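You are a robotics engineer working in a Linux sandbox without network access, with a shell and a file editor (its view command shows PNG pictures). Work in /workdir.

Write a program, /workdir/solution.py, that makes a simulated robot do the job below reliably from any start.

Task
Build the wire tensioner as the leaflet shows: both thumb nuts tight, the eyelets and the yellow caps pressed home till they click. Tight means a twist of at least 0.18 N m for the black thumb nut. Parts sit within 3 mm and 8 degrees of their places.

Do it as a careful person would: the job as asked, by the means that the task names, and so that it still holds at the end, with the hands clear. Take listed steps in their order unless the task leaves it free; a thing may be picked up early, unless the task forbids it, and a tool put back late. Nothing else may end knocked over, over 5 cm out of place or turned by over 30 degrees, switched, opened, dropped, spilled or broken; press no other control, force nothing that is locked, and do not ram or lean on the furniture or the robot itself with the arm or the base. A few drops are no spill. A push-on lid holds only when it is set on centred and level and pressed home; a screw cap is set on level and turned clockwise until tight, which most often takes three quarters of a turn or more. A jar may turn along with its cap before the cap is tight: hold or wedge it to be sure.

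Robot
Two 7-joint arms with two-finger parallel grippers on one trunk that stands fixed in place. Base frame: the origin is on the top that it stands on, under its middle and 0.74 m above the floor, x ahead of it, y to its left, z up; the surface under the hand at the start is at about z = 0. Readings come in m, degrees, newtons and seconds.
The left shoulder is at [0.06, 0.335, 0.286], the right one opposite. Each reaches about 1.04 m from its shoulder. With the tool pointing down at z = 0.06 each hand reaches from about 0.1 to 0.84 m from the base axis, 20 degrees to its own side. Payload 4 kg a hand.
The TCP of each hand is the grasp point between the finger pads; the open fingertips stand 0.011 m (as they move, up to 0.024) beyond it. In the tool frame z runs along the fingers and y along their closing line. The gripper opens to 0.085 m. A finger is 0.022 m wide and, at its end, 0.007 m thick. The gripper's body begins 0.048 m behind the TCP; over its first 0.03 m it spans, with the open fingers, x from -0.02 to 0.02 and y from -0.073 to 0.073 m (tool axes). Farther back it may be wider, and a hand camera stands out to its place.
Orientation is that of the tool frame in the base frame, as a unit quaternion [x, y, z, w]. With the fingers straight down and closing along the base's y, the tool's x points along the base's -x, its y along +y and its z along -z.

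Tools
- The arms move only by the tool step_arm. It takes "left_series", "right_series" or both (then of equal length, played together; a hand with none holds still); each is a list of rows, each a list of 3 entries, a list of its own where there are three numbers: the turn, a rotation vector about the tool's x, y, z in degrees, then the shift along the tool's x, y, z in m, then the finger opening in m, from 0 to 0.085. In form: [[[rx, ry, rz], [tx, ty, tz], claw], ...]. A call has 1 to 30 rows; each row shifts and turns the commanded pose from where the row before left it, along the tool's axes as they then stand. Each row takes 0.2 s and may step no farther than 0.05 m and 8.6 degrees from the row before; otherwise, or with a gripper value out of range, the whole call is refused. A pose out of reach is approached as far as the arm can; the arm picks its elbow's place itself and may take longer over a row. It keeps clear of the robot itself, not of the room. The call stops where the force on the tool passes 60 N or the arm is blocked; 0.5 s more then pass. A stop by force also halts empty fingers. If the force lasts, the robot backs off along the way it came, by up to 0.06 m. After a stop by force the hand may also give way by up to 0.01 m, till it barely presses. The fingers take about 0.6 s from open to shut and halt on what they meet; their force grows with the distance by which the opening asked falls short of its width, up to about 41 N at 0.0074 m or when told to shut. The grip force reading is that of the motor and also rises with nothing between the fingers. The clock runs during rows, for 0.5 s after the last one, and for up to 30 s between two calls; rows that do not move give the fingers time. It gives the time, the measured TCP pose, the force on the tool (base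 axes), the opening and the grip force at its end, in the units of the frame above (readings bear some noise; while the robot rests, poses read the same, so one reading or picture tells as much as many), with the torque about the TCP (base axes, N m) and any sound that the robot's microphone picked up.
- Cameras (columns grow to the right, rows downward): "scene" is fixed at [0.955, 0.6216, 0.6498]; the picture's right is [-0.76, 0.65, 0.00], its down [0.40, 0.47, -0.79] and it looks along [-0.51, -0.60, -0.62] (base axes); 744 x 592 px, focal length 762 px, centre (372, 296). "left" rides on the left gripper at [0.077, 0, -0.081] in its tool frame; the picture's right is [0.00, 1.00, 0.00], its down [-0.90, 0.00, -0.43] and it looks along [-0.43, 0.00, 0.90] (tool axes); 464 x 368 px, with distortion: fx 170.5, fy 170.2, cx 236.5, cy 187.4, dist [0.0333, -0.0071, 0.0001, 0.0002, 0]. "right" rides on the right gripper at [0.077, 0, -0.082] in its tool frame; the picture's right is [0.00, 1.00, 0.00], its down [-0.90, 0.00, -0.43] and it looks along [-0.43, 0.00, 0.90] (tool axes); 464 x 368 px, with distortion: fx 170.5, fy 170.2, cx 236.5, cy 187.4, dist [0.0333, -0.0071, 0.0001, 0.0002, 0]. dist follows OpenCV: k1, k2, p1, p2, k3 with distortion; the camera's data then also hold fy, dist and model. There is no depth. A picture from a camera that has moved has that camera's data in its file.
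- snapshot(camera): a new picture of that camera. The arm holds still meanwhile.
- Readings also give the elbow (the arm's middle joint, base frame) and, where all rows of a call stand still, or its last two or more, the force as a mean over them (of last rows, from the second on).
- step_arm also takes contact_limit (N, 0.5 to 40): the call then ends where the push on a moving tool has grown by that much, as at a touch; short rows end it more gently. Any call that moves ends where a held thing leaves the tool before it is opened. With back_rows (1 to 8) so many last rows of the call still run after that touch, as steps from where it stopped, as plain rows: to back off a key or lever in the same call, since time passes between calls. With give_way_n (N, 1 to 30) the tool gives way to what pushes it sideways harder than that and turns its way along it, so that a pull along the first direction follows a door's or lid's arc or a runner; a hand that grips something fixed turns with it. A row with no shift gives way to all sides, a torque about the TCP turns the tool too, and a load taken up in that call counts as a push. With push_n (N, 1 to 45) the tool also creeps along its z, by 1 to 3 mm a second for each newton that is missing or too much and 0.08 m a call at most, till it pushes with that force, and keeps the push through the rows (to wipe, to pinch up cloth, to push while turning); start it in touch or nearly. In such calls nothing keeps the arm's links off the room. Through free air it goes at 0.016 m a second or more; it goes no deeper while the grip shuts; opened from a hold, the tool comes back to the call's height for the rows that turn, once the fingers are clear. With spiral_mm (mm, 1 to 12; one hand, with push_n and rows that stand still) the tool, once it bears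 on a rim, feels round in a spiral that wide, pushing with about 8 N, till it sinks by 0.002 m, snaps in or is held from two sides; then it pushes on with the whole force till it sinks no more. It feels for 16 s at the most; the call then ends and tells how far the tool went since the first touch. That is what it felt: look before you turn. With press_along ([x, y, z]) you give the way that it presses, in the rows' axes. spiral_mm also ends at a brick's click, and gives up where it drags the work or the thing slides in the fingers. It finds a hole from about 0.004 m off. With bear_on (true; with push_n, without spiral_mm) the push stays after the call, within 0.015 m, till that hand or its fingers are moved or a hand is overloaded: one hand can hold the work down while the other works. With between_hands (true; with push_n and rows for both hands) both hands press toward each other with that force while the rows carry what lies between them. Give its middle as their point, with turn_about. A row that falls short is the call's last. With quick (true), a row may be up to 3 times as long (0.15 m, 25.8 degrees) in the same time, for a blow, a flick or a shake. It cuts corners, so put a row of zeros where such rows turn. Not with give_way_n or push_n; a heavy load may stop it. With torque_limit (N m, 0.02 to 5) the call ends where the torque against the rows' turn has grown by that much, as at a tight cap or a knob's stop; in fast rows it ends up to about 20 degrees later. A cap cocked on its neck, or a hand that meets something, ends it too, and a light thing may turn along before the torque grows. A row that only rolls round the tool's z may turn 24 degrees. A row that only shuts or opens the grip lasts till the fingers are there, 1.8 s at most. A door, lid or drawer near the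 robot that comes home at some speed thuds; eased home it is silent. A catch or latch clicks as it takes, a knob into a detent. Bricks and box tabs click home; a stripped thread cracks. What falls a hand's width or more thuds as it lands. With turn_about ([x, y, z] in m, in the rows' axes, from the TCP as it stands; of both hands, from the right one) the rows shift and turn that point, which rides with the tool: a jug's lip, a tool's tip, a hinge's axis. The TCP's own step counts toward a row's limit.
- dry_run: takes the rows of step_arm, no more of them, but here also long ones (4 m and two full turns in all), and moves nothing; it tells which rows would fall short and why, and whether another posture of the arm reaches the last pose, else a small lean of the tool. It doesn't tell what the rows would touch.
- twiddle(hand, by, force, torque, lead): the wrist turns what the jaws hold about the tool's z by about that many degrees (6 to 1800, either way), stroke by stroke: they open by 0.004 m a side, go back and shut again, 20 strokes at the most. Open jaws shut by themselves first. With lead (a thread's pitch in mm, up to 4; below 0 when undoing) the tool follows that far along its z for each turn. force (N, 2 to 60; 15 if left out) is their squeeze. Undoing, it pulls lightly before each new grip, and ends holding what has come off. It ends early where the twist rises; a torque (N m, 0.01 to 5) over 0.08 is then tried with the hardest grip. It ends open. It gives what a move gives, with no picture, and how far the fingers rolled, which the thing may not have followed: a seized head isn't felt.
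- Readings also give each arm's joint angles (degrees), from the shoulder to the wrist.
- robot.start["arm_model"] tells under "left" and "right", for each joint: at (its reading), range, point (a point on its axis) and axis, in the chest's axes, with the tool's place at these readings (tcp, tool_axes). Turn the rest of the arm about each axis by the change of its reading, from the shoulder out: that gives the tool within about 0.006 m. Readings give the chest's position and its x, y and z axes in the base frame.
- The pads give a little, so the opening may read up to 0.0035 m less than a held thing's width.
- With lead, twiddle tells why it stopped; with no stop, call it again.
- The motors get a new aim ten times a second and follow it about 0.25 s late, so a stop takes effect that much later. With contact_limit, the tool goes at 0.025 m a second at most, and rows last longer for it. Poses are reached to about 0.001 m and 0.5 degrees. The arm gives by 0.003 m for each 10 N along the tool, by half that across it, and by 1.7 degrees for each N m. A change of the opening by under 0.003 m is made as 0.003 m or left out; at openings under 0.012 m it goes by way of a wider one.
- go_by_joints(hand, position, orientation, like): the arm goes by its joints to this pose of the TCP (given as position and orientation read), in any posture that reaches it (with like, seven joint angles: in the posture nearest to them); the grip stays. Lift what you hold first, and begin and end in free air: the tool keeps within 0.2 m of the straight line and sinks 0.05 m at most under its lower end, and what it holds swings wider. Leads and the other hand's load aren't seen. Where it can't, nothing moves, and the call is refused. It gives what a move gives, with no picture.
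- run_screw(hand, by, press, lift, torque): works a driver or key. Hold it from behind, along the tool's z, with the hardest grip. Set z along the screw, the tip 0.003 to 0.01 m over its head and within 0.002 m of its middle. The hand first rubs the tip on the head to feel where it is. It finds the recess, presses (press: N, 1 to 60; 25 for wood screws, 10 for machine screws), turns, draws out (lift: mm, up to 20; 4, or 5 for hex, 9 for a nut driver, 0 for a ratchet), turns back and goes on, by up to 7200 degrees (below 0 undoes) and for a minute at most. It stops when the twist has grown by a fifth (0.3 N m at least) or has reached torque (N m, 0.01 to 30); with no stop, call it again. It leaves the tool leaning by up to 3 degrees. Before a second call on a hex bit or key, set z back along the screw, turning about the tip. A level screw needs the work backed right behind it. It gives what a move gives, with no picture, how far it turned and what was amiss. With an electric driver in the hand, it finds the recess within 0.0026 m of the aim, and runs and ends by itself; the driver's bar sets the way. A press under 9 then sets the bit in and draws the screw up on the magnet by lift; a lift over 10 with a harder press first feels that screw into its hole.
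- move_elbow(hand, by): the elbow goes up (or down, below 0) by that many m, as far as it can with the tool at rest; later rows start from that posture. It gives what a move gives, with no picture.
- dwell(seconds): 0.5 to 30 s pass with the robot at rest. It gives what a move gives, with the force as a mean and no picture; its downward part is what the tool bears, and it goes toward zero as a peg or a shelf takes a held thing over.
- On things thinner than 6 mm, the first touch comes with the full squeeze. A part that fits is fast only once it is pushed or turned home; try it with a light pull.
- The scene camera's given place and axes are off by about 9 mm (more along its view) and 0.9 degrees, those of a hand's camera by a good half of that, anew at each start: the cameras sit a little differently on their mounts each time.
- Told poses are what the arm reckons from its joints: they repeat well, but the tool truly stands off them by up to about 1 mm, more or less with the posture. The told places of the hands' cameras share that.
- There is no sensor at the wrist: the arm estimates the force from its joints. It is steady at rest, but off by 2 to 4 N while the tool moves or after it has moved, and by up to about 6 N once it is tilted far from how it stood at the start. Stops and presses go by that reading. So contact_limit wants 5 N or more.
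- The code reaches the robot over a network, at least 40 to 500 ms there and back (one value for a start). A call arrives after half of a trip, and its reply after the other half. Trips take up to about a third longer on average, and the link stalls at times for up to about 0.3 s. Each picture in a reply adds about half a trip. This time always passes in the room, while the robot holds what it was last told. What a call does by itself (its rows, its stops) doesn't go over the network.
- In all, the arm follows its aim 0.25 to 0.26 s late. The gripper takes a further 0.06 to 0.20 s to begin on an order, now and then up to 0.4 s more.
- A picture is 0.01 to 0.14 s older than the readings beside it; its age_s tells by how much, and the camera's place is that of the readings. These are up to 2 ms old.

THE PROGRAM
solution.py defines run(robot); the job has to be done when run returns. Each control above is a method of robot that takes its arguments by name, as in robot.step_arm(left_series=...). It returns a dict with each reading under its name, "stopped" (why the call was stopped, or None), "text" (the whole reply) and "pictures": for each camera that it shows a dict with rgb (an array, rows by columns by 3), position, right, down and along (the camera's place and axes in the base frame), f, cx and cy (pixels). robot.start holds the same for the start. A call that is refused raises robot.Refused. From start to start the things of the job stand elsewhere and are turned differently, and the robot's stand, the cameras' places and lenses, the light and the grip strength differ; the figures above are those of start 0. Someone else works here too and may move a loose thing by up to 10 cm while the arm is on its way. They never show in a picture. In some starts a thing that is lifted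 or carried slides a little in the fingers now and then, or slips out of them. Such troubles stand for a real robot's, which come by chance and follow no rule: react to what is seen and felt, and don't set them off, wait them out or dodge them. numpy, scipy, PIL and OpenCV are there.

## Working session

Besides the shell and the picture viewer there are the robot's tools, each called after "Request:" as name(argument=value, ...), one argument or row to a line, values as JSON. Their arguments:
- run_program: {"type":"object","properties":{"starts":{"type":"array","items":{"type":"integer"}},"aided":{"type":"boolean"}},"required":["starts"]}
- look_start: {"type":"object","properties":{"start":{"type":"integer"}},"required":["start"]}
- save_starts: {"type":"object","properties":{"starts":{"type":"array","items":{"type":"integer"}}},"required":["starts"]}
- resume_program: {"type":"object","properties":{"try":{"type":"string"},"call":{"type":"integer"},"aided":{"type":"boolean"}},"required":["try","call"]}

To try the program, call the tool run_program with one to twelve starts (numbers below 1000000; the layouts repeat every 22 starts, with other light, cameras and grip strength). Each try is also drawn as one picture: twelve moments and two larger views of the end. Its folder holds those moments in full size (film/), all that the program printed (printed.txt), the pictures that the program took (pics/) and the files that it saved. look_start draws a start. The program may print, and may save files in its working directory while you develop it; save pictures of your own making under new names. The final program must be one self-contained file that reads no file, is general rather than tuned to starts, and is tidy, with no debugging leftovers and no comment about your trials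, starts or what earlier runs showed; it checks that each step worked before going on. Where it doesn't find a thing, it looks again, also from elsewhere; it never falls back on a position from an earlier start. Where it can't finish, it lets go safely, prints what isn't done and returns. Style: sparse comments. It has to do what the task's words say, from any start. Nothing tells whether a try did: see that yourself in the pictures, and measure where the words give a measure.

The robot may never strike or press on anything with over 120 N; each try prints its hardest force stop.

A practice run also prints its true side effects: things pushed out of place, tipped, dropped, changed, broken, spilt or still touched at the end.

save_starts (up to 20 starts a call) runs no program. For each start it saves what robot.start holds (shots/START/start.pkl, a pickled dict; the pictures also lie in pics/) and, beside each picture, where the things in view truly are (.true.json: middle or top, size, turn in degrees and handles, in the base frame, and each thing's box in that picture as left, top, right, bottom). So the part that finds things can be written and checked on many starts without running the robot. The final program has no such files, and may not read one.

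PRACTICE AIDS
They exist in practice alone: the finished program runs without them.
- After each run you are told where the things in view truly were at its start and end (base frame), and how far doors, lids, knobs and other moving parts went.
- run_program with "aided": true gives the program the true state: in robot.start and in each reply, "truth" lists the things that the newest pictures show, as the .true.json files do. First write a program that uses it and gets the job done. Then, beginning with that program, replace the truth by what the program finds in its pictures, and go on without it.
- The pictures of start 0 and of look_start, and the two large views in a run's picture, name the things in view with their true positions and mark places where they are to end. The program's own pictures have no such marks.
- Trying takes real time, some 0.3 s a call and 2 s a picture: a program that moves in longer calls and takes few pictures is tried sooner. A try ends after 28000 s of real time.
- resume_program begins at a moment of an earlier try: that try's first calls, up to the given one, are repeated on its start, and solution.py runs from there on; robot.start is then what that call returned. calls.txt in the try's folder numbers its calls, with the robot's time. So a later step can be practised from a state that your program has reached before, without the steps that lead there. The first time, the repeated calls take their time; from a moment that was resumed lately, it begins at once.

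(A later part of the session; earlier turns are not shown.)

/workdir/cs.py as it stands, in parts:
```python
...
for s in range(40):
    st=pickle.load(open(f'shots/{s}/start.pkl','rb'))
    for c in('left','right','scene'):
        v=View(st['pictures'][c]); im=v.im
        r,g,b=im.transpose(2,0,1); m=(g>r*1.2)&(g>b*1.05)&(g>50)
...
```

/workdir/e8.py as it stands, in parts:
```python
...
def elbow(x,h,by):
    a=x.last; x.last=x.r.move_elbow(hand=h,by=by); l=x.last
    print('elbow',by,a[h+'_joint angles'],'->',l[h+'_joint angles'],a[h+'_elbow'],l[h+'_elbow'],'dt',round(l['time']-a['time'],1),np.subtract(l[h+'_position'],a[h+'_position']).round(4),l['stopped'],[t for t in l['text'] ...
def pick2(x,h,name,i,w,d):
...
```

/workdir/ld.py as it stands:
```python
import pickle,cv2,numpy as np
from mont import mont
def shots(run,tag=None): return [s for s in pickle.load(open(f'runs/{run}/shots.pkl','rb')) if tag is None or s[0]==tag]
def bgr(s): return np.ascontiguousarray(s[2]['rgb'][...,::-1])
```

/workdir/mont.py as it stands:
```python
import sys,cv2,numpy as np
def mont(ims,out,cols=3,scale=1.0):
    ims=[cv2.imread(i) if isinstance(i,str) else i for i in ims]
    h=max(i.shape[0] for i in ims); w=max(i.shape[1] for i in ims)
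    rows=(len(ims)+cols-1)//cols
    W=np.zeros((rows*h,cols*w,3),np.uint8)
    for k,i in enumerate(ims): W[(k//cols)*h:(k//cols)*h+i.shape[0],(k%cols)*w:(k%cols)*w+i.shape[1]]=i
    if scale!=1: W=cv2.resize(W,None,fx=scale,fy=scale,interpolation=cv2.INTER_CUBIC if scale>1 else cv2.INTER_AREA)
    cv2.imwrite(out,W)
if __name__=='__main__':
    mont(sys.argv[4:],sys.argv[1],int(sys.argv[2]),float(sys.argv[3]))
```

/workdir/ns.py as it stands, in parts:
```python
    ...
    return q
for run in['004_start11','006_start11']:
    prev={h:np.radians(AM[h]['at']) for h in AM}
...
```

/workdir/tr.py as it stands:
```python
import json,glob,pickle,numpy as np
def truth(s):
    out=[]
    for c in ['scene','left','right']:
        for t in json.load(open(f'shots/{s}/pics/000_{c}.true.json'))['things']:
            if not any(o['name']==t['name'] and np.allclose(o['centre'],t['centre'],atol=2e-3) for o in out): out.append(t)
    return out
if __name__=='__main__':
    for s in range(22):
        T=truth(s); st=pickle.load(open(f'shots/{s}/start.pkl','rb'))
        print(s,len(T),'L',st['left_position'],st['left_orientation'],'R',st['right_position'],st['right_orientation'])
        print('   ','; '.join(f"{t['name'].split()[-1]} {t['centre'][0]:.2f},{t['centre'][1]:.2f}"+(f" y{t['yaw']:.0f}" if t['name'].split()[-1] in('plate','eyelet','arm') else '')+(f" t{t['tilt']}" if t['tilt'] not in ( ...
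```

```bash
cd /workdir && grep -h -A2 twiddle runs/010_start33/log.txt | cut -c1-420 | head -24; echo; grep -h "still" runs/012_start11/log.txt runs/008_start11/log.txt runs/008_start11/printed.txt 2>/dev/null | sed 's/.*real [0-9]* //' | head -6; python - <<'E'
import json
from tr import truth
for s in range(0,22):
    for c in ['scene','left','right']:
        t=[t for t in json.load(open(f'shots/{s}/pics/000_{c}.true.json'))['things'] if 'leaflet' in t['name']]
        if t: print(s,t[0]['centre'],t[0]['yaw'],t[0]['size'] if s<2 else '',end=' | '); break
print(set(t['name'] for t in truth(4)))
E
```

```text
twiddle 800 0.22 l [0.4617 0.0235 0.0608] err [ 1.3 -0.6 -1. ] [  0.1  -0.8 -60.2] F [0.2, 1.5, -0.2] op 0.0384 0.0 T [-0.3, 0.05, 0.03] t 103.5 real 144 ['fingers rolled: 780.0', 'strokes: 5']
[8.3, 54.9, -52.0, 92.4, 49.9, 57.7, 163.5]
[([0.45, 0.055, 0.029], 180.0, 0), ([0.462, 0.025, 0.042], 14.0, 0)]
twiddle 800 0.22 l [0.4614 0.0244 0.0597] err [ 1.   0.3 -2.1] [-0.9 -0.8 39.9] F [-0.4, 2.8, 0.3] op 0.0384 0.1 T [-0.44, -0.03, 0.07] t 173.2 real 248 ['fingers rolled: 800.0', 'strokes: 6']
[18.2, 46.9, -31.6, 93.8, 31.7, 47.1, 76.8]
[([0.45, 0.055, 0.029], 180.0, 0), ([0.462, 0.025, 0.04], -66.0, 0)]
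twiddle 800 0.22 l [0.4615 0.0243 0.0575] err [ 1.1  0.2 -4.3] [-0.7 -0.7 56.1] F [0.2, 1.0, 0.6] op 0.0384 0.0 T [-0.22, -0.04, -0.07] t 229.2 real 343 ['fingers rolled: 576.0', 'strokes: 6', 'stopped: the twist at the wrist rose to the torque asked for']
[20.2, 46.4, -28.2, 93.6, 28.6, 46.3, 63.0]
[([0.45, 0.055, 0.029], -180.0, 0), ([0.462, 0.025, 0.039], 74.0, 0)]
twiddle 90 0.22 l [0.4619 0.0248 0.0575] err [ 1.5  0.7 -4.3] [-0.7 -0.3 55.3] F [-0.1, 0.3, -0.4] op 0.0384 0.1 T [-0.08, -0.04, 0.07] t 241.0 real 363 ['fingers rolled: 1.0', 'strokes: 2', 'stopped: the twist at the wrist rose to the torque asked for']
[19.8, 46.5, -28.6, 93.4, 28.7, 46.6, 64.0]
[([0.45, 0.055, 0.029], -180.0, 0), ([0.462, 0.025, 0.039], 74.0, 0)]
twiddle 90 0.3 l [0.4621 0.0251 0.0572] err [ 1.7  1.  -4.6] [-0.4 -0.1 54.7] F [-0.1, -0.4, -0.1] op 0.0384 0.2 T [0.09, -0.05, -0.11] t 252.6 real 381 ['fingers rolled: 0.0', 'strokes: 2', 'stopped: the twist at the wrist rose to the torque asked for']
[19.5, 46.8, -28.9, 93.0, 28.6, 47.2, 64.8]
[([0.45, 0.055, 0.029], -180.0, 0), ([0.462, 0.025, 0.039], 74.0, 0)]
twiddle 90 0.45 l [0.4628 0.0246 0.0571] err [ 2.4  0.5 -4.7] [-0.1  0.1 24.7] F [-0.1, 1.4, -0.5] op 0.0384 0.0 T [-0.2, -0.1, 0.09] t 266.1 real 403 ['fingers rolled: 28.0', 'strokes: 2', 'stopped: the twist at the wrist rose to the torque asked for']
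[15.5, 49.3, -36.5, 92.2, 35.6, 50.4, 89.4]
[([0.45, 0.055, 0.029], -180.0, 0), ([0.462, 0.025, 0.039], 74.0, 0)]
twiddle 90 0.6 l [0.4614 0.0242 0.0571] err [ 1.   0.1 -4.7] [-0.2 -0.  -4.1] F [-1.1, 1.6, 0.6] op 0.0384 0.0 T [-0.22, -0.12, 0.17] t 282.1 real 428 ['fingers rolled: 90.0', 'strokes: 2']
[12.2, 51.7, -43.3, 92.2, 41.9, 53.2, 113.5]
[([0.45, 0.055, 0.029], -180.0, 0), ([0.462, 0.025, 0.039], 74.0, 0)]
twiddle 90 0.9 l [0.4616 0.0241 0.057 ] err [ 1.2  0.  -4.8] [ -0.2  -0.  -33.6] F [-0.8, 1.1, 0.2] op 0.0384 0.1 T [-0.18, -0.17, 0.04] t 298.2 real 452 ['fingers rolled: 90.0', 'strokes: 2']
[9.3, 54.3, -49.5, 92.1, 47.5, 56.4, 139.0]
[([0.45, 0.055, 0.029], -180.0, 0), ([0.462, 0.025, 0.039], 74.0, 0)]

['the right tool went since the first touch: [0.0006, -0.0007, -0.0004]', 'stopped in row 5 (right hand): it sank and bears again, or is held from two sides; the commanded pose is now the measured one']
['the right tool went since the first touch: [0.0003, -0.0019, -0.0047]', 'stopped in row 5 (right hand): it sank and bears again, or is held from two sides; the commanded pose is now the measured one']
still l [0.5199 0.0923 0.0808] err [-1.8  1.4 -0.7] [-0.6  0.3 -1.1] F [-8.4, -4.5, 8.4] op 0.0253 38.5 T [-0.02, 0.11, 0.15] t 269.8 ['the left tool went since the first touch: [-0.0015, 0.0013, -0.0006]']
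still l [0.4155 0.0972 0.0382] err [ -1.   1. -20.] [-0.1 -0.1 -0. ] F [-0.9, 0.8, 1.0] op 0.0317 38.5 T [-0.04, -0.2, 0.12] t 461.9 ['the left tool went since the first touch: [-0.001, 0.0013, -0.0198]', 'stopped in row 5 (left hand): it sank and bears again, or is held from two sides; the commanded pose is now the measured one']
still l [0.4154 0.098  0.0563] err [-2.4  2.1 -7. ] [-0.3  0.1 -0. ] F [-0.3, 1.0, 1.7] op 0.0156 38.8 T [-0.06, -0.02, -0.08] t 479.1 ['the left tool went since the first touch: [-0.0028, 0.0022, -0.0068]', 'stopped in row 5 (left hand): it sank and bears again, or is held from two sides; the commanded pose is now the measured one']
4 [0.68, -0.116, 0.133] -96.0  | 9 [0.637, 0.133, 0.133] -95.0  | 12 [0.594, 0.097, 0.133] -87.0  | 13 [0.673, -0.039, 0.133] -93.0  | 15 [0.52, 0.11, 0.133] -90.0  | {'tensioner plate', 'leaflet', 'steel pressure disc', 'white wiper pad', 'red wire eyelet', 'pink guide pulley', 'black thumb nut', 'tension wheel', 'orange dancer arm', 'yellow retaining cap'}
```

```bash
cd /workdir && python - <<'E'
from ld import *
ims=[]
for r,tags in (('007_start11',('e','d')),('008_start11',None),('006_start11',('eyelet_h','cap_h','nut_h','wheel_h','arm_h'))):
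    for s in shots(r):
        if s[1]=='left' and (tags is None or s[0] in tags):
            im=cv2.resize(bgr(s)[150:310,157:317],None,fx=2,fy=2,interpolation=cv2.INTER_CUBIC); cv2.putText(im,s[0],(5,15),0,.6,(0,255,255),2); ims.append(im)
mont(ims,'v/a.png',6,1.0)
E
```

```text
(no output)
```

View /workdir/v/a.png

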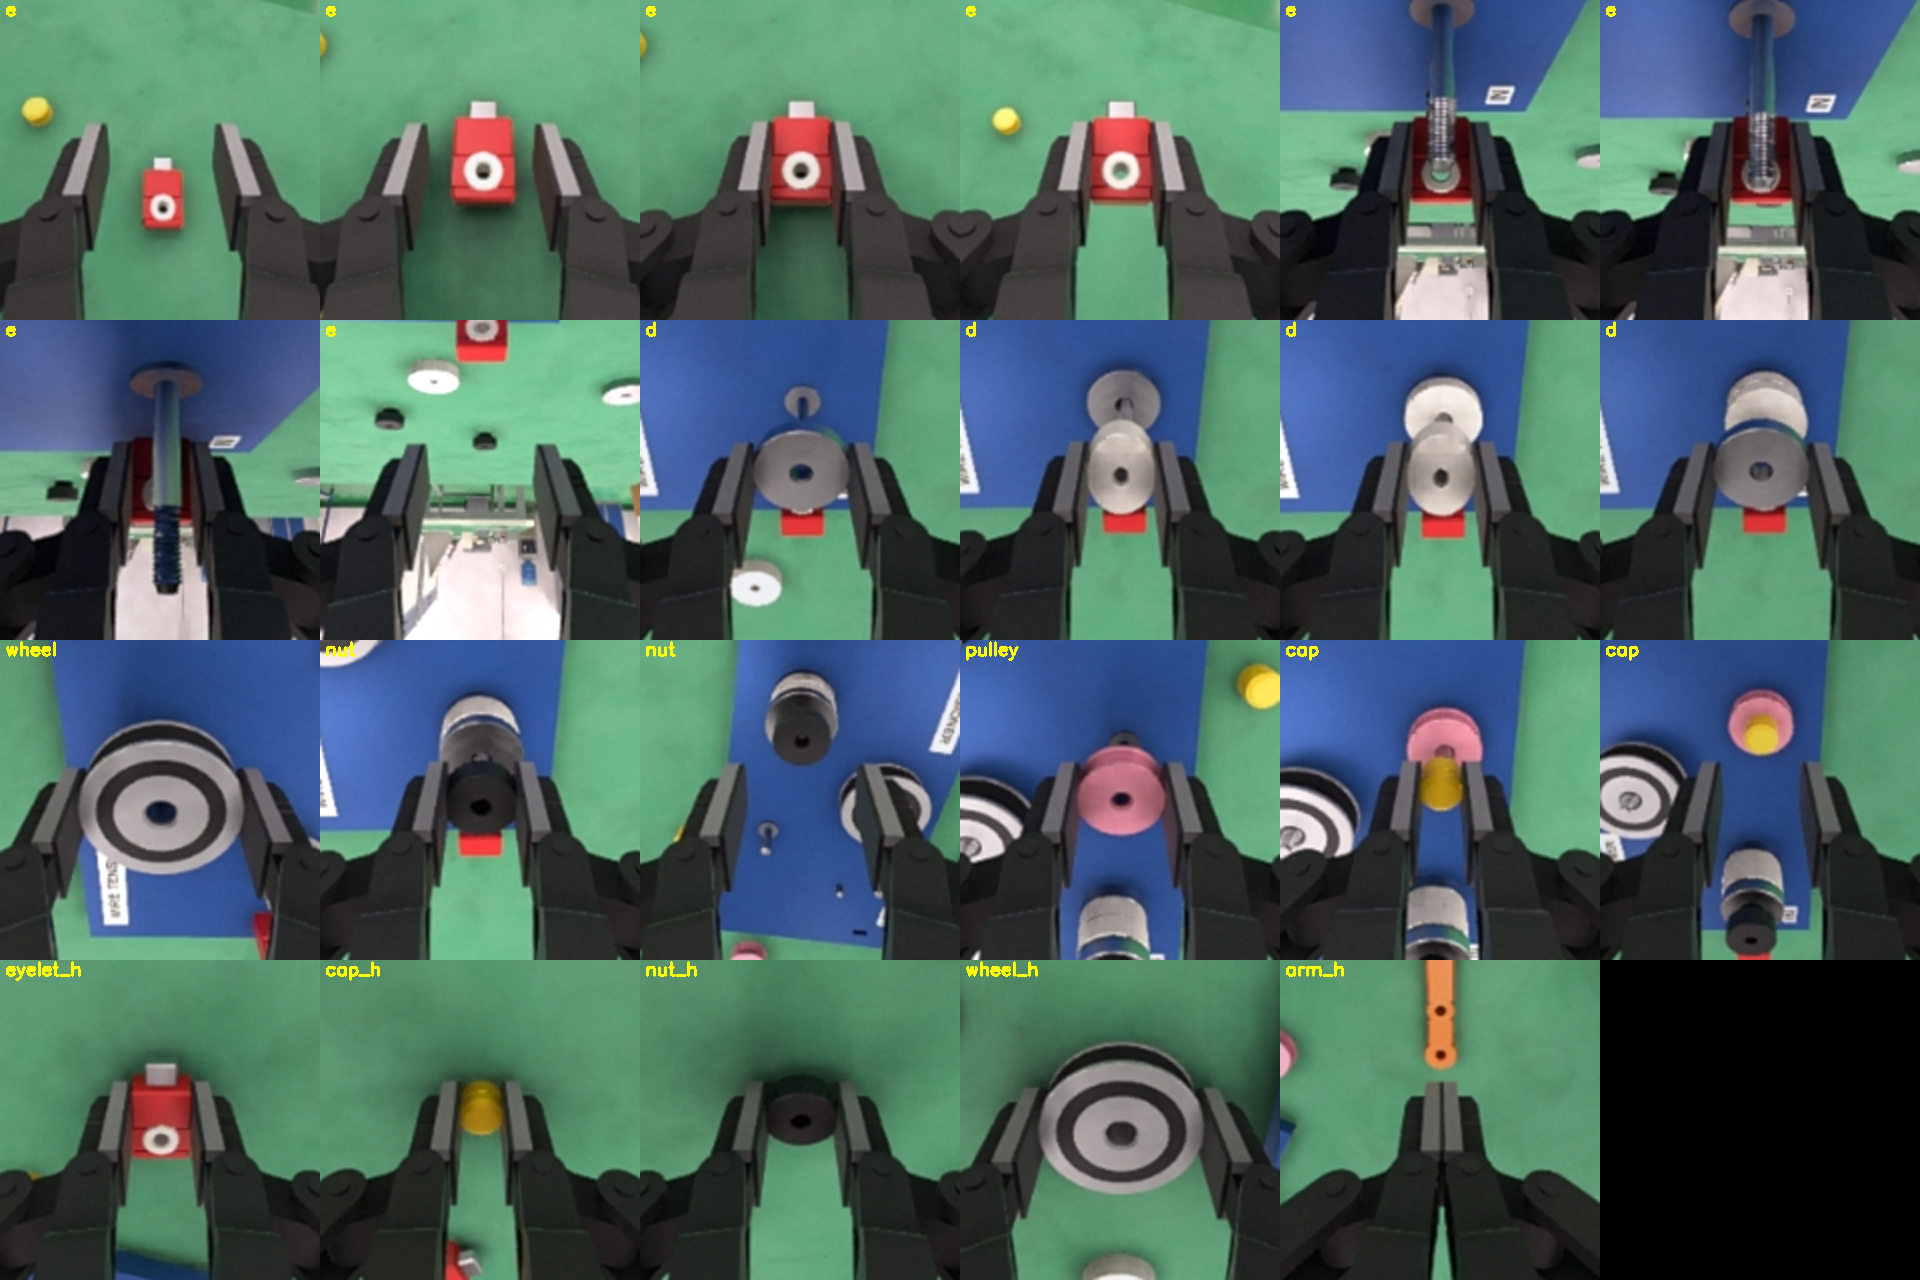

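```bash
mkdir -p /workdir/src && cd /workdir && cat > src/a_geometry.py <<'E'
"""Builds the wire tensioner: finds the plate and the parts with the cameras and fits them in the leaflet's order."""
from dataclasses import dataclass, field

import cv2
import numpy as np
from numpy.linalg import inv, norm
from scipy.spatial.transform import Rotation

MM = 1e-3
cv2.setNumThreads(1)


class Retry(Exception):
    """An attempt went wrong in a way that a fresh one may mend."""


class Unfinished(Exception):
    """The job cannot go on."""


# ---------------------------------------------------------------- frames and solids

def frame(x=0., y=0., z=0., yaw=0., pitch=0., roll=0.):
    x, y, z, yaw, pitch, roll = np.broadcast_arrays(x, y, z, yaw, pitch, roll)
    angles = np.stack([yaw, pitch, roll], -1).reshape(-1, 3)
    T = np.tile(np.eye(4), x.shape + (1, 1))
    T[..., :3, :3] = Rotation.from_euler('ZYX', angles, degrees=True).as_matrix().reshape(x.shape + (3, 3))
    T[..., :3, 3] = np.stack([x, y, z], -1)
    return T


def tool_frame(x, y, z, heading, tilt):
    """Fingers down, camera toward `heading`; a positive `tilt` swings the fingers that way."""
    return frame(x, y, z, heading, -np.asarray(tilt), 180.)


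def nudge(twist):
    T = np.eye(4)
    T[:3, :3], T[:3, 3] = cv2.Rodrigues(np.asarray(twist[3:], float))[0], twist[:3]
    return T


def raised(T, dz):
    T = T.copy()
    T[..., 2, 3] += dz
    return T


def carry(T, points):
    return points @ np.swapaxes(T[..., :3, :3], -1, -2) + T[..., None, :3, 3]


def turn(A, B):
    """Rotation vector from A to B in A's axes, in degrees."""
    return Rotation.from_matrix(np.swapaxes(A[..., :3, :3], -1, -2) @ B[..., :3, :3]).as_rotvec(degrees=True)


def gap(A, B):
    return norm(A[..., :3, 3] - B[..., :3, 3], axis=-1)


def yaw_of(T):
    return np.degrees(np.arctan2(T[..., 1, 0], T[..., 0, 0]))


def grid(*axes):
    return [a.ravel() for a in np.meshgrid(*axes)]


def block(x, y, length, width, bottom, top):
    """Prisms are (x, y, half length, half width, corner radius, bottom, top); given in mm."""
    return np.array([x, y, length / 2, width / 2, 0, bottom, top]) * MM


def cylinder(x, y, radius, bottom, top):
    return np.array([x, y, 0, 0, radius, bottom, top]) * MM


def distance(prism, points):
    x, y, half_length, half_width, radius, bottom, top = prism.astype(points.dtype)
    a, b = abs(points[..., 0] - x) - half_length, abs(points[..., 1] - y) - half_width
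    side = np.hypot(np.maximum(a, 0), np.maximum(b, 0)) + np.minimum(np.maximum(a, b), 0) - radius
    end = np.maximum(bottom - points[..., 2], points[..., 2] - top)
    return np.hypot(np.maximum(side, 0), np.maximum(end, 0)) + np.minimum(np.maximum(side, end), 0)


def distance_to(solids, points):
    """Distance of each point from the nearest of the solids, each (pose, prism, margin)."""
    flat = points.reshape(-1, 3).astype(np.float32)
    nearest = np.ones(len(flat), np.float32)
    for pose, prism, margin in solids:
        local = carry(inv(pose).astype(np.float32), flat)
        nearest = np.minimum(nearest, distance(prism, local) - np.float32(margin))
    return nearest.reshape(points.shape[:-1])


def rim(prism, tone, count=32):
    """Samples of a prism's top edge: point, outward normal, height of the side, colour step inward."""
    x, y, half_length, half_width, radius, bottom, top = prism
    if radius:
        angle = np.arange(count) * 2 * np.pi / count
        normals = np.c_[np.cos(angle), np.sin(angle)]
        points = radius * normals
    else:
        points, normals = [], []
        for normal in np.array([(1, 0), (0, 1), (-1, 0), (0, -1)]):
            half = np.array([half_length, half_width])
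            along = normal[::-1] * half
            n = max(2, round(count * norm(along) / half.sum() / 2))
            points += [normal * half + along * t for t in np.linspace(-1, 1, n + 2)[1:-1]]
            normals += [normal] * n
    ones = np.ones((len(points), 1))
    return np.c_[np.add(points, (x, y)), top * ones, normals, 0 * ones, (top - bottom) * ones, ones * tone]


def silhouette(prisms, tone, count=32):
    edges = []
    for prism in prisms:
        edge = rim(prism, tone, count)
        beside = edge[:, :3] + (edge[:, 3:6] - (0, 0, 1)) * .3 * MM
        edges.append(edge[np.all([distance(other, beside) > 0 for other in prisms], axis=0)])
    return np.vstack(edges)


# ---------------------------------------------------------------- the parts (mm), each lying on z = 0

ON_GROUND, DARK_HOLE = (1, -.7, -.3), (-.6, -.4, 0)
BLUE_ON_GREEN, WHITE_ON_BLUE, WHITE_ON_RED = (0, -1, 1), (.6, .4, 0), (0, .5, .5)


@dataclass
class Kind:
    colour: str
    count: int
    width: float
    prisms: list
    outline: np.ndarray
    turns: np.ndarray
    hole: float = 0.

    @property
    def height(self):
        return self.prisms[0][6]

    @property
    def is_round(self):
        return len(self.prisms) == 1


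def round_kind(colour, count, diameter, height, hole, mirror_sides=False):
    prism = cylinder(0, 0, diameter / 2, 0, height)
    outline = rim(prism, ON_GROUND)
    if mirror_sides:
        outline[:, 6] = 0
    return Kind(colour, count, diameter, [prism], outline, frame(yaw=np.arange(0, 360, 15)), hole)


EYELET = [block(-4, 0, 32, 22, .5, 12.5), block(16, 0, 8, 11, 4, 9)]
LEVER = [block(1, 0, 85, 15, 0, 8), cylinder(-41.5, 0, 10, 0, 10), cylinder(43.5, 0, 8, 0, 11)]
LEVER_PIN = 43.5
KINDS = {
    'eyelet': Kind('red', 2, 22, EYELET,
                   np.vstack([silhouette(EYELET[:1], ON_GROUND), silhouette(EYELET, ON_GROUND, 10)[-6:],
                              rim(cylinder(-10, 0, 7, 13, 13), WHITE_ON_RED, 16)]),
                   frame(z=np.array([0, 13 * MM]), roll=[0, 180])),
    'disc': round_kind('plain', 2, 36, 8, 7, mirror_sides=True),
    'pad': round_kind('plain', 2, 36, 10, 7),
    'wheel': round_kind('plain', 1, 56, 16, 10.5),
    'nut': round_kind('plain', 2, 26, 16, 7),
    'lever': Kind('orange', 1, 16, LEVER + [cylinder(LEVER_PIN, 0, 3, 0, 32)],
                  silhouette(LEVER, ON_GROUND, 28), frame()[None]),
    'pulley': round_kind('pink', 2, 32, 12, 7.5),
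    'cap': round_kind('yellow', 3, 16, 14, 0),
}
LOOKALIKE = {'disc': 'pad', 'pad': 'disc'}

PLATE_TOP = 12 * MM
POST_A, POST_B, POST_C, PIVOT, STOP_PIN = (-75, -35), (-12, 30), (30, -42), (62, 45), (79.2, 20.4)
PLATE = [block(0, 0, 300, 150, 0, 12), cylinder(*POST_A, 3, 0, 58.5), cylinder(*POST_B, 5, 0, 38.5),
         cylinder(*POST_C, 3, 0, 34), cylinder(*PIVOT, 3, 0, 30), cylinder(*STOP_PIN, 2.5, 0, 20)]
LABELS = [block(-95, 58, 85, 14.3, 12, 12), block(-132, -60, 16.3, 10.6, 12, 12), block(108, 66, 22.6, 10.6, 12, 12)]
PLATE_OUTLINE = np.vstack([rim(PLATE[0], BLUE_ON_GREEN, 120)]
                          + [rim(label, WHITE_ON_BLUE, n) for label, n in zip(LABELS, (36, 12, 12))])

LEAFLET_WIDTH, LEAFLET_DEPTH, LEAFLET_FACE, LEAFLET_SLOPE = 420, 193, 323, 55


@dataclass
class Step:
    """`seat` is the part's final pose on the plate or the lever; it meets its post `entry` above that
    and comes to rest `rest` above it, before it is pressed or screwed home."""
    name: str
    kind: str
    seat: np.ndarray
    entry: float
    rest: float = 0.
    on_lever: bool = False


def on_post(name, kind, post, bottom, tip, rest=0., on_lever=False):
    return Step(name, kind, frame(post[0] * MM, post[1] * MM, bottom * MM), (tip - bottom) * MM, rest * MM, on_lever)


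def in_slot(name, x, y):
    return Step(name, 'eyelet', frame((x - 6.5) * MM, y * MM, 23 * MM, pitch=90), 9 * MM, 4 * MM)


STEPS = [
    in_slot('eyelet in the IN slot', -132, -35),
    in_slot('eyelet in the OUT slot', 132, 50),
    on_post('lower steel disc', 'disc', POST_A, 14, 58.5),
    on_post('lower pad', 'pad', POST_A, 22, 58.5),
    on_post('upper pad', 'pad', POST_A, 32, 58.5),
    on_post('upper steel disc', 'disc', POST_A, 42, 58.5),
    on_post('tension wheel', 'wheel', POST_B, 14, 38.5),
    on_post('thumb nut over the discs', 'nut', POST_A, 50, 58.5, 6),
    on_post('thumb nut over the wheel', 'nut', POST_B, 30, 38.5, 6),
    Step('dancer arm', 'lever', frame(PIVOT[0] * MM, PIVOT[1] * MM, PLATE_TOP, -55) @ frame(41.5 * MM), 18 * MM),
    on_post('pulley on the plate', 'pulley', POST_C, 14, 34),
    on_post('pulley on the dancer arm', 'pulley', (LEVER_PIN, 0), 11, 32, on_lever=True),
    on_post('cap over the plate pulley', 'cap', POST_C, 26, 34, 1.6),
    on_post('cap on the pivot', 'cap', PIVOT, 22, 30, 1.6),
    on_post('cap on the dancer arm', 'cap', (LEVER_PIN, 0), 23, 32, 1.6, on_lever=True),
]


E
cat > src/b_vision.py <<'E'
# ---------------------------------------------------------------- vision

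class View:
    """One picture with its camera; `mount` corrects the camera's told place."""

    def __init__(self, picture, mount=None):
        self.rgb = np.asarray(picture['rgb'])
        self.image = self.rgb.astype(np.float32)
        self.told = np.eye(4)
        self.told[:3, :3] = Rotation.from_matrix(
            np.array([picture['right'], picture['down'], picture['along']]).T).as_matrix()
        self.told[:3, 3] = picture['position']
        self.focal = np.array([picture['f'], picture.get('fy', picture['f'])])
        self.centre = np.array([picture['cx'], picture['cy']])
        self.lens = np.array(picture.get('dist', np.zeros(5)), float)
        self.size = np.array(self.rgb.shape[1::-1])
        self.remount(np.zeros(6) if mount is None else mount)

    def remount(self, mount):
        self.pose = self.told @ nudge(mount)
        self.eye = self.pose[:3, 3]

    def project(self, points, pose=None):
        local = carry(inv(self.pose if pose is None else pose), points)
        x, y = np.moveaxis(local[..., :2] / np.maximum(local[..., 2:], 1e-6), -1, 0)
        k1, k2, p1, p2 = self.lens[:4]
        r2 = x * x + y * y
        radial = 1 + k1 * r2 + k2 * r2 * r2
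        bent = np.stack([x * radial + 2 * p1 * x * y + p2 * (r2 + 2 * x * x),
                         y * radial + p1 * (r2 + 2 * y * y) + 2 * p2 * x * y], -1)
        return np.where(r2[..., None] < 4.5, bent * self.focal + self.centre, -1e4)

    def shows(self, pixels, border=2):
        return ((pixels > border) & (pixels < self.size - 1 - border)).all(-1)

    def on_plane(self, pixels, z):
        matrix = np.array([[self.focal[0], 0, self.centre[0]], [0, self.focal[1], self.centre[1]], [0, 0, 1]])
        flat = cv2.undistortPoints(np.asarray(pixels, float).reshape(-1, 1, 2), matrix, self.lens)[:, 0]
        rays = np.c_[flat, np.ones(len(flat))] @ self.pose[:3, :3].T
        return self.eye + rays * (z - self.eye[2]) / np.minimum(rays[:, 2:], -1e-3)

    def masks(self):
        """Green table, blue plate, coloured parts, and all that is black, grey or white."""
        r, g, b = cv2.split(cv2.GaussianBlur(self.image, (0, 0), .6))
        cool = np.maximum(g, b)
        ground = (cool - r) / (cool + 10) > .2
        warm = ~ground & ((r - g > .12 * r + 8) | (g - b > .35 * g + 15))
        return {'green': ground & (g > b), 'blue': ground & (b > 1.2 * g), 'warm': warm, 'plain': ~ground & ~warm}

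    def read(self, image, points):
        """The image's values where the points appear, and whether they do."""
        pixels = self.project(points)
        column, row = np.clip(pixels.round().astype(int), 0, self.size - 1).T
        return image[row, column].T if image.ndim == 2 else image[row, column], self.shows(pixels)

    def edges(self, outline, pose, reach, any_tone=False):
        """For each outline sample in view: its point, the edge found across it, the edge's normal, a weight."""
        normals = outline[:, 3:6] @ pose[:3, :3].T
        facing = ((self.eye - carry(pose, outline[:, :3])) * normals).sum(1) > 0
        local = outline[:, :3] - np.outer(facing * outline[:, 6], (0, 0, 1))
        points = carry(pose, local)
        pixels = self.project(points)
        along = self.project(points + 1e-4 * np.cross(pose[:3, 2], normals)) - pixels
        across = along[:, ::-1] * (1, -1) / (norm(along, axis=1, keepdims=True) + 1e-12)
        across *= np.sign(((self.project(points + 1e-4 * normals) - pixels) * across).sum(1, keepdims=True))
        offsets = np.arange(-reach - 1.5, reach + 1.51, .25)
        lines = (pixels[:, None] + offsets[:, None] * across[:, None]).astype(np.float32)
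        profile = cv2.remap(self.image, lines[..., 0], lines[..., 1], cv2.INTER_CUBIC)
        steps = profile[:, :-8] - profile[:, 8:]
        steps = norm(steps, axis=2) if any_tone else (steps * outline[:, None, 7:]).sum(2)
        peak = steps.argmax(1)
        inner = np.clip(peak, 2, steps.shape[1] - 3)
        before, at, after = (steps[np.arange(len(steps)), inner + k] for k in (-2, 0, 2))
        offset = offsets[4:-4][inner] + .25 * (before - after) / np.minimum(before - 2 * at + after, -1e-6)
        weight = (peak == inner) * (at > 14) * np.where(facing & (outline[:, 6] > 0), .5, 1.)
        seen = self.shows(pixels, reach + 2)
        return local[seen], (pixels + offset[:, None] * across)[seen], across[seen], weight[seen]


def fit(views, outline, pose, reaches, free=(0, 1, 5), calibrate=False, any_tone=False):
    """Slides and turns `pose` in its own plane till the outline lies on the pictures' edges.
    Returns the pose, the share of the outline that was found there and, if asked, the cameras' mount."""
    free = list(free) + (list(range(6, 12)) if calibrate else [])
    state = np.zeros(12)
    stiffness = np.array([30, 30, 30, 3, 3, 3] * 2)[free]

    def misfit(values):
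        placed = pose @ nudge(values[:6])
        if calibrate:
            for view in views:
                view.remount(values[6:])
        return np.concatenate([((view.project(carry(placed, points)) - found) * across).sum(1)
                               for view, (points, found, across, _) in zip(views, edges)])

    for reach in reaches:
        edges = [view.edges(outline, pose @ nudge(state[:6]), reach, any_tone) for view in views]
        weight = np.concatenate([edge[3] for edge in edges])
        errors = misfit(state)
        slopes = np.array([(misfit(state + 1e-5 * np.eye(12)[k]) - errors) / 1e-5 for k in free])
        change = np.zeros(len(free))
        for _ in range(6):
            pull = slopes * weight / (1 + ((errors + change @ slopes) / max(.3, reach / 3 - .3)) ** 2)
            change = -np.linalg.solve(pull @ slopes.T + np.diag(stiffness ** 2), pull @ errors)
        state[free] += change
        errors = misfit(state)
    support = ((weight > 0) & (abs(errors) < .7)).sum() / (len(outline) * len(views))
    return (pose @ nudge(state[:6]), support) + ((state[6:],) if calibrate else ())


def best_match(views, layers, turns):
    """Tries a flat pose everywhere on the table. A layer is (height, points, evidence), where `evidence`
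    turns the counts of views that show green, blue or anything at a place into a score."""
    cell = 8 * MM
    xs, ys = np.arange(-.4, 1.4, cell), np.arange(-.9, .9, cell)
    x, y = grid(xs, ys)
    counts = {height: np.zeros((3, len(x)), np.float32) for height, _, _ in layers}
    for view in views:
        masks = view.masks()
        stack = np.dstack([masks['green'], masks['blue'], np.ones_like(masks['blue'])])
        for height in counts:
            values, seen = view.read(stack, np.c_[x, y, np.full(len(x), height)])
            counts[height] += values.T * seen
    maps = [evidence(*counts[height]).astype(np.float32).reshape(len(ys), -1) for height, _, evidence in layers]
    pad = 48
    maps = [np.pad(layer, pad) for layer in maps]
    best = (-np.inf, None)
    for yaw in turns:
        score = 0
        for layer, (_, points, _) in zip(maps, layers):
            for i, j in (points @ frame(yaw=yaw)[:2, :2].T / cell).round().astype(int) + pad:
                score = score + layer[j:j + len(ys), i:i + len(xs)]
        k = score.argmax()
        best = max(best, (score.flat[k], frame(x[k], y[k], 0, yaw)), key=lambda entry: entry[0])
    return best[1], best[0] / sum(len(points) for _, points, _ in layers)


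def patch(xs, ys):
    return np.c_[tuple(grid(xs, ys))] * MM


def is_green(green, blue, seen):
    return np.where(green > 0, 1., -.5 * (seen > 0))


def find_leaflet(views):
    """The pose of the middle of the stand's front edge, x pointing to its back, or None."""
    half, slope = LEAFLET_WIDTH / 2, np.radians(LEAFLET_SLOPE)
    across = np.linspace(12 - half, half - 12, 12)
    layers = [(0., patch([-12, -30], across), is_green)]
    for up in (12, 60, 140, 220):
        back, height = up * np.cos(slope), round(up * np.sin(slope)) * MM
        layers += [(height, patch([back], across), lambda green, blue, seen: np.where(green > 0, -2., seen > 0)),
                   (height, patch([back], across), lambda green, blue, seen: 1. * (blue > 0) * (green == 0)),
                   (height, patch([back - 8, back + 8], [-half - 14, half + 14]), is_green)]
    pose, score = best_match(views, layers, np.arange(0, 360, 4))
    return pose if score > .35 else None


def find_plate(views):
    """The plate's pose and the share of its outline that was found."""
    inside = patch(np.linspace(-138, 138, 10), np.linspace(-63, 63, 5))
    around = np.vstack([patch(np.linspace(-140, 140, 10), [-88, 88]), patch([-163, 163], np.linspace(-65, 65, 5))])
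    layers = [(PLATE_TOP, inside, lambda green, blue, seen: np.sign(blue - green)),
              (PLATE_TOP, around, lambda green, blue, seen: np.sign(green - blue))]
    pose, score = best_match(views, layers, np.arange(0, 180, 3))
    if score < .25:
        return None, 0.
    return max((fit(views, PLATE_OUTLINE, pose @ frame(yaw=yaw), (10, 7, 4, 3, 2, 2)) for yaw in (0, 180)),
               key=lambda result: result[1])


@dataclass(eq=False)
class Thing:
    """A loose part, or with no kind anything else that lies on the table."""
    kind: str
    colour: str
    pose: np.ndarray
    prisms: list
    seen_from: float
    support: float = 0.
    whiteness: list = field(default_factory=list)
    felt: bool = False


def colour_name(pixels):
    chroma = pixels[:, 0] - pixels[:, 1:].min(1)
    r, g, b = pixels[chroma >= np.median(chroma)].mean(0)
    hue = (g - b) / max(r - b, 1)
    return 'yellow' if hue > .62 else 'orange' if hue > .22 else 'red' if g < .55 * r else 'pink'


def identify(view, colour, contour, ground):
    """The thing that a blob shows, by the outline that fits it best."""
    corners = view.on_plane(contour, ground + 6 * MM)[:, :2]
    (x, y), sides, angle = cv2.minAreaRect((corners / MM).astype(np.float32))
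    pose = frame(x * MM, y * MM, ground, angle)
    away = gap(pose, view.pose)
    if away > .75 or view.eye[2] < .4 * away:
        return None
    blur = 3 * away / view.focal[0] / MM
    slant = norm(pose[:2, 3] - view.eye[:2]) / view.eye[2]
    best = Thing(None, colour, pose, [block(0, 0, *sides, 0, 20 if max(sides) > 70 else 12)], away)
    for name, kind in KINDS.items():
        length = {'eyelet': 32, 'lever': 103}.get(name, kind.width)
        spread = blur + slant * kind.height / MM
        if (kind.colour != colour or name == 'pad' or not .7 * length - blur < max(sides) < 1.25 * length + spread
                or not .7 * kind.width - blur < min(sides) < 1.3 * kind.width + spread):
            continue
        for yaw in [0] if kind.is_round else range(0, 360, 30 if name == 'eyelet' else 90):
            start = pose @ frame(yaw=yaw) @ frame(4 * MM if name == 'eyelet' else 0)
            placed, support = fit([view], kind.outline, start, (4, 3, 2, 1.5), (0, 1) if kind.is_round else (0, 1, 5))
            if support > max(best.support, .5 if colour == 'plain' else .15) and gap(placed, start) < 12 * MM:
                best = Thing(name, colour, placed, kind.prisms, away, support)
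    if best.kind is None and not (min(sides) > 10 + blur and max(sides) < 190):
        return None
    return best


def sight(view, ground_at):
    """All things that stand out whole against the table or the plate."""
    masks = view.masks()
    table = np.median(view.image[masks['green']][:, 1]) if masks['green'].any() else 140.
    near_warm = cv2.dilate(masks['warm'].astype(np.uint8), np.ones((3, 3), np.uint8)) > 0
    things = []
    for family, mask in (('warm', masks['warm']), ('plain', masks['plain'] & ~near_warm)):
        contours, tree = cv2.findContours(mask.astype(np.uint8), cv2.RETR_CCOMP, cv2.CHAIN_APPROX_NONE)
        for contour, links in zip(contours, tree[0] if contours else ()):
            if links[3] >= 0 or not 8 <= len(contour) < 900 or not view.shows(contour).all():
                continue
            blob = cv2.drawContours(np.zeros(mask.shape, np.uint8), [contour], 0, 1, -1)
            ring = cv2.dilate(blob, np.ones((11, 11), np.uint8)) > cv2.dilate(blob, np.ones((5, 5), np.uint8))
            ground = ground_at(view.on_plane(contour.mean(0), PLATE_TOP)[0])
            around = masks['green'] | masks['blue'] if ground else masks['green']
            if around[ring].mean() < .4:
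                continue
            pixels = view.image[(blob > 0) & mask]
            thing = identify(view, colour_name(pixels) if family == 'warm' else family, contour, ground)
            if thing:
                thing.whiteness = [np.percentile(pixels[:, 0], 70) / min(255, 1.7 * table)]
                things.append(thing)
    return things


E
cat src/a_geometry.py src/b_vision.py > vt.py
cat > t_leaf.py <<'E'
import pickle,time,sys,json
from vt import *; from tr import truth; from mont import mont
ims=[]
for s in range(40):
    st=pickle.load(open(f'shots/{s}/start.pkl','rb')); V=[View(st['pictures'][c]) for c in('scene','left','right')]
    t=time.time(); L=find_leaflet(V); t1=time.time()-t; P,sup=find_plate(V); T=truth(s); tp=[a for a in T if 'plate' in a['name']][0]
    tl=[a for a in T if 'leaflet' in a['name']]
    print(s,'leaf',None if L is None else ((L@frame(.0965))[:2,3].round(3),round(float(yaw_of(L)))),tl and (tl[0]['centre'][:2],tl[0]['yaw']+90),'plate',None if P is None else (((P[:2,3]-tp['centre'][:2])*1e3).round(0),round(float((yaw_of(P)-tp['yaw']+180)%360-180),1)),round(sup,2),round(t1,1),round(time.time()-t,1))
    if L is not None and s<24:
        v=V[0]; im=v.rgb[...,::-1].copy(); F=L@frame(pitch=-55)
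        uv=v.project(carry(F,np.array([[0,-.21,0],[0,.21,0],[.323,.21,0],[.323,-.21,0]]))); cv2.polylines(im,[uv.astype(np.int32)],True,(0,0,255),3); cv2.putText(im,str(s),(5,50),0,2,(0,255,255),4); ims.append(im)
mont(ims,'v/a.png',6,.42)
E
python t_leaf.py
```

```text
0 leaf (array([ 0.547, -0.276]), -88) [] plate (array([-0.,  3.]), -0.4) 0.47 0.2 0.4
1 leaf (array([0.633, 0.18 ]), 0) [] plate (array([6., 1.]), -0.6) 0.34 0.2 0.3
2 leaf (array([0.595, 0.332]), 88) [] plate (array([ 4., -3.]), -0.4) 0.39 0.2 0.3
3 leaf (array([ 0.689, -0.092]), 0) [] plate (array([-2.,  8.]), -0.4) 0.22 0.2 0.3
4 leaf (array([ 0.696, -0.121]), -8) ([0.68, -0.116], -6.0) plate (array([19., -2.]), 178.3) 0.23 0.2 0.3
5 leaf (array([ 0.673, -0.156]), 0) [] plate (array([-1.,  3.]), -1.5) 0.2 0.2 0.3
6 leaf (array([0.673, 0.124]), 0) [] plate (array([-2., -3.]), 1.0) 0.4 0.2 0.3
7 leaf (array([ 0.541, -0.316]), -92) [] plate (array([13., -8.]), -179.3) 0.28 0.2 0.3
8 leaf (array([0.633, 0.204]), 0) [] plate (array([6., 5.]), -0.8) 0.32 0.2 0.3
9 leaf (array([0.648, 0.135]), -8) ([0.637, 0.133], -5.0) plate (array([ 2., -4.]), 0.1) 0.38 0.2 0.3
10 leaf (array([0.587, 0.34 ]), 88) [] plate (array([-2.,  2.]), 0.3) 0.32 0.2 0.3
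11 leaf (array([ 0.422, -0.364]), -96) [] plate (array([-4., -7.]), -0.3) 0.23 0.2 0.3
12 leaf (array([0.165, 0.124]), 92) ([0.594, 0.097], 3.0) plate (array([ 5., -4.]), -0.9) 0.13 0.2 0.3
13 leaf (array([ 0.681, -0.036]), 0) ([0.673, -0.039], -3.0) plate (array([6., 5.]), -1.6) 0.22 0.2 0.3
14 leaf (array([0.501, 0.356]), 92) [] plate (array([-1., -5.]), -0.6) 0.53 0.2 0.4
15 leaf (array([0.513, 0.108]), 0) ([0.52, 0.11], 0.0) plate (array([-8.,  3.]), -1.2) 0.15 0.2 0.3
16 leaf (array([ 0.515, -0.332]), -88) [] plate (array([-4., -3.]), -0.2) 0.42 0.2 0.3
17 leaf (array([0.517, 0.316]), 92) [] plate (array([ 3., -3.]), 0.5) 0.25 0.2 0.3
18 leaf (array([0.713, 0.052]), 0) [] plate (array([36.,  9.]), 0.8) 0.22 0.2 0.3
19 leaf (array([0.523, 0.316]), 88) [] plate (array([ 0., -5.]), -0.2) 0.41 0.2 0.3
20 leaf (array([0.534, 0.348]), 96) [] plate (array([ 3., -1.]), -0.1) 0.47 0.2 0.4
21 leaf (array([ 0.681, -0.012]), 0) [] plate (array([ 6., -4.]), 0.3) 0.34 0.2 0.4
22 leaf (array([ 0.565, -0.26 ]), -92) [] plate (array([5., 1.]), -0.3) 0.43 0.2 0.4
23 leaf (array([0.657, 0.18 ]), 0) [] plate (array([5., 3.]), -180.0) 0.12 0.3 0.4
24 leaf (array([0.594, 0.364]), 84) [] plate (array([ 5., 10.]), 0.9) 0.19 0.2 0.4
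25 leaf (array([ 0.688, -0.093]), 4) [] plate (array([-4., -0.]), 0.6) 0.25 0.2 0.4
26 leaf (array([ 0.688, -0.113]), -8) ([0.68, -0.116], -6.0) plate (array([3., 5.]), 179.8) 0.24 0.2 0.4
27 leaf (array([ 0.673, -0.156]), 0) [] plate (array([-5., -3.]), -0.2) 0.37 0.3 0.4
28 leaf (array([0.657, 0.124]), 0) [] plate (array([-3., -0.]), -0.1) 0.49 0.2 0.4
29 leaf (array([ 0.534, -0.316]), -96) [] plate (array([3., 2.]), -0.6) 0.38 0.2 0.4
30 leaf (array([0.633, 0.188]), 0) [] plate (array([-1.,  9.]), -0.7) 0.22 0.2 0.4
31 leaf (array([0.64 , 0.133]), -4) [] plate (array([2., 5.]), 0.5) 0.24 0.2 0.3
32 leaf (array([0.589, 0.348]), 92) [] plate (array([7., 1.]), -0.3) 0.33 0.2 0.4
33 leaf (array([ 0.422, -0.332]), -96) [] plate (array([-1.,  4.]), -0.1) 0.5 0.2 0.4
34 leaf (array([0.097, 0.013]), -80) [] plate (array([7., 1.]), 0.6) 0.3 0.2 0.4
35 leaf (array([ 0.689, -0.036]), 0) ([0.673, -0.039], -3.0) plate (array([-3.,  5.]), 0.2) 0.33 0.2 0.4
36 leaf (array([0.509, 0.356]), 92) [] plate (array([ 8., -3.]), -0.5) 0.25 0.2 0.4
37 leaf (array([0.521, 0.1  ]), 0) ([0.52, 0.11], 0.0) plate (array([  5., -13.]), -0.2) 0.17 0.2 0.4
38 leaf (array([ 0.522, -0.34 ]), -84) [] plate (array([-2.,  4.]), 0.6) 0.4 0.3 0.4
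39 leaf (array([0.523, 0.316]), 88) [] plate (array([-2.,  1.]), 0.3) 0.51 0.3 0.4
```

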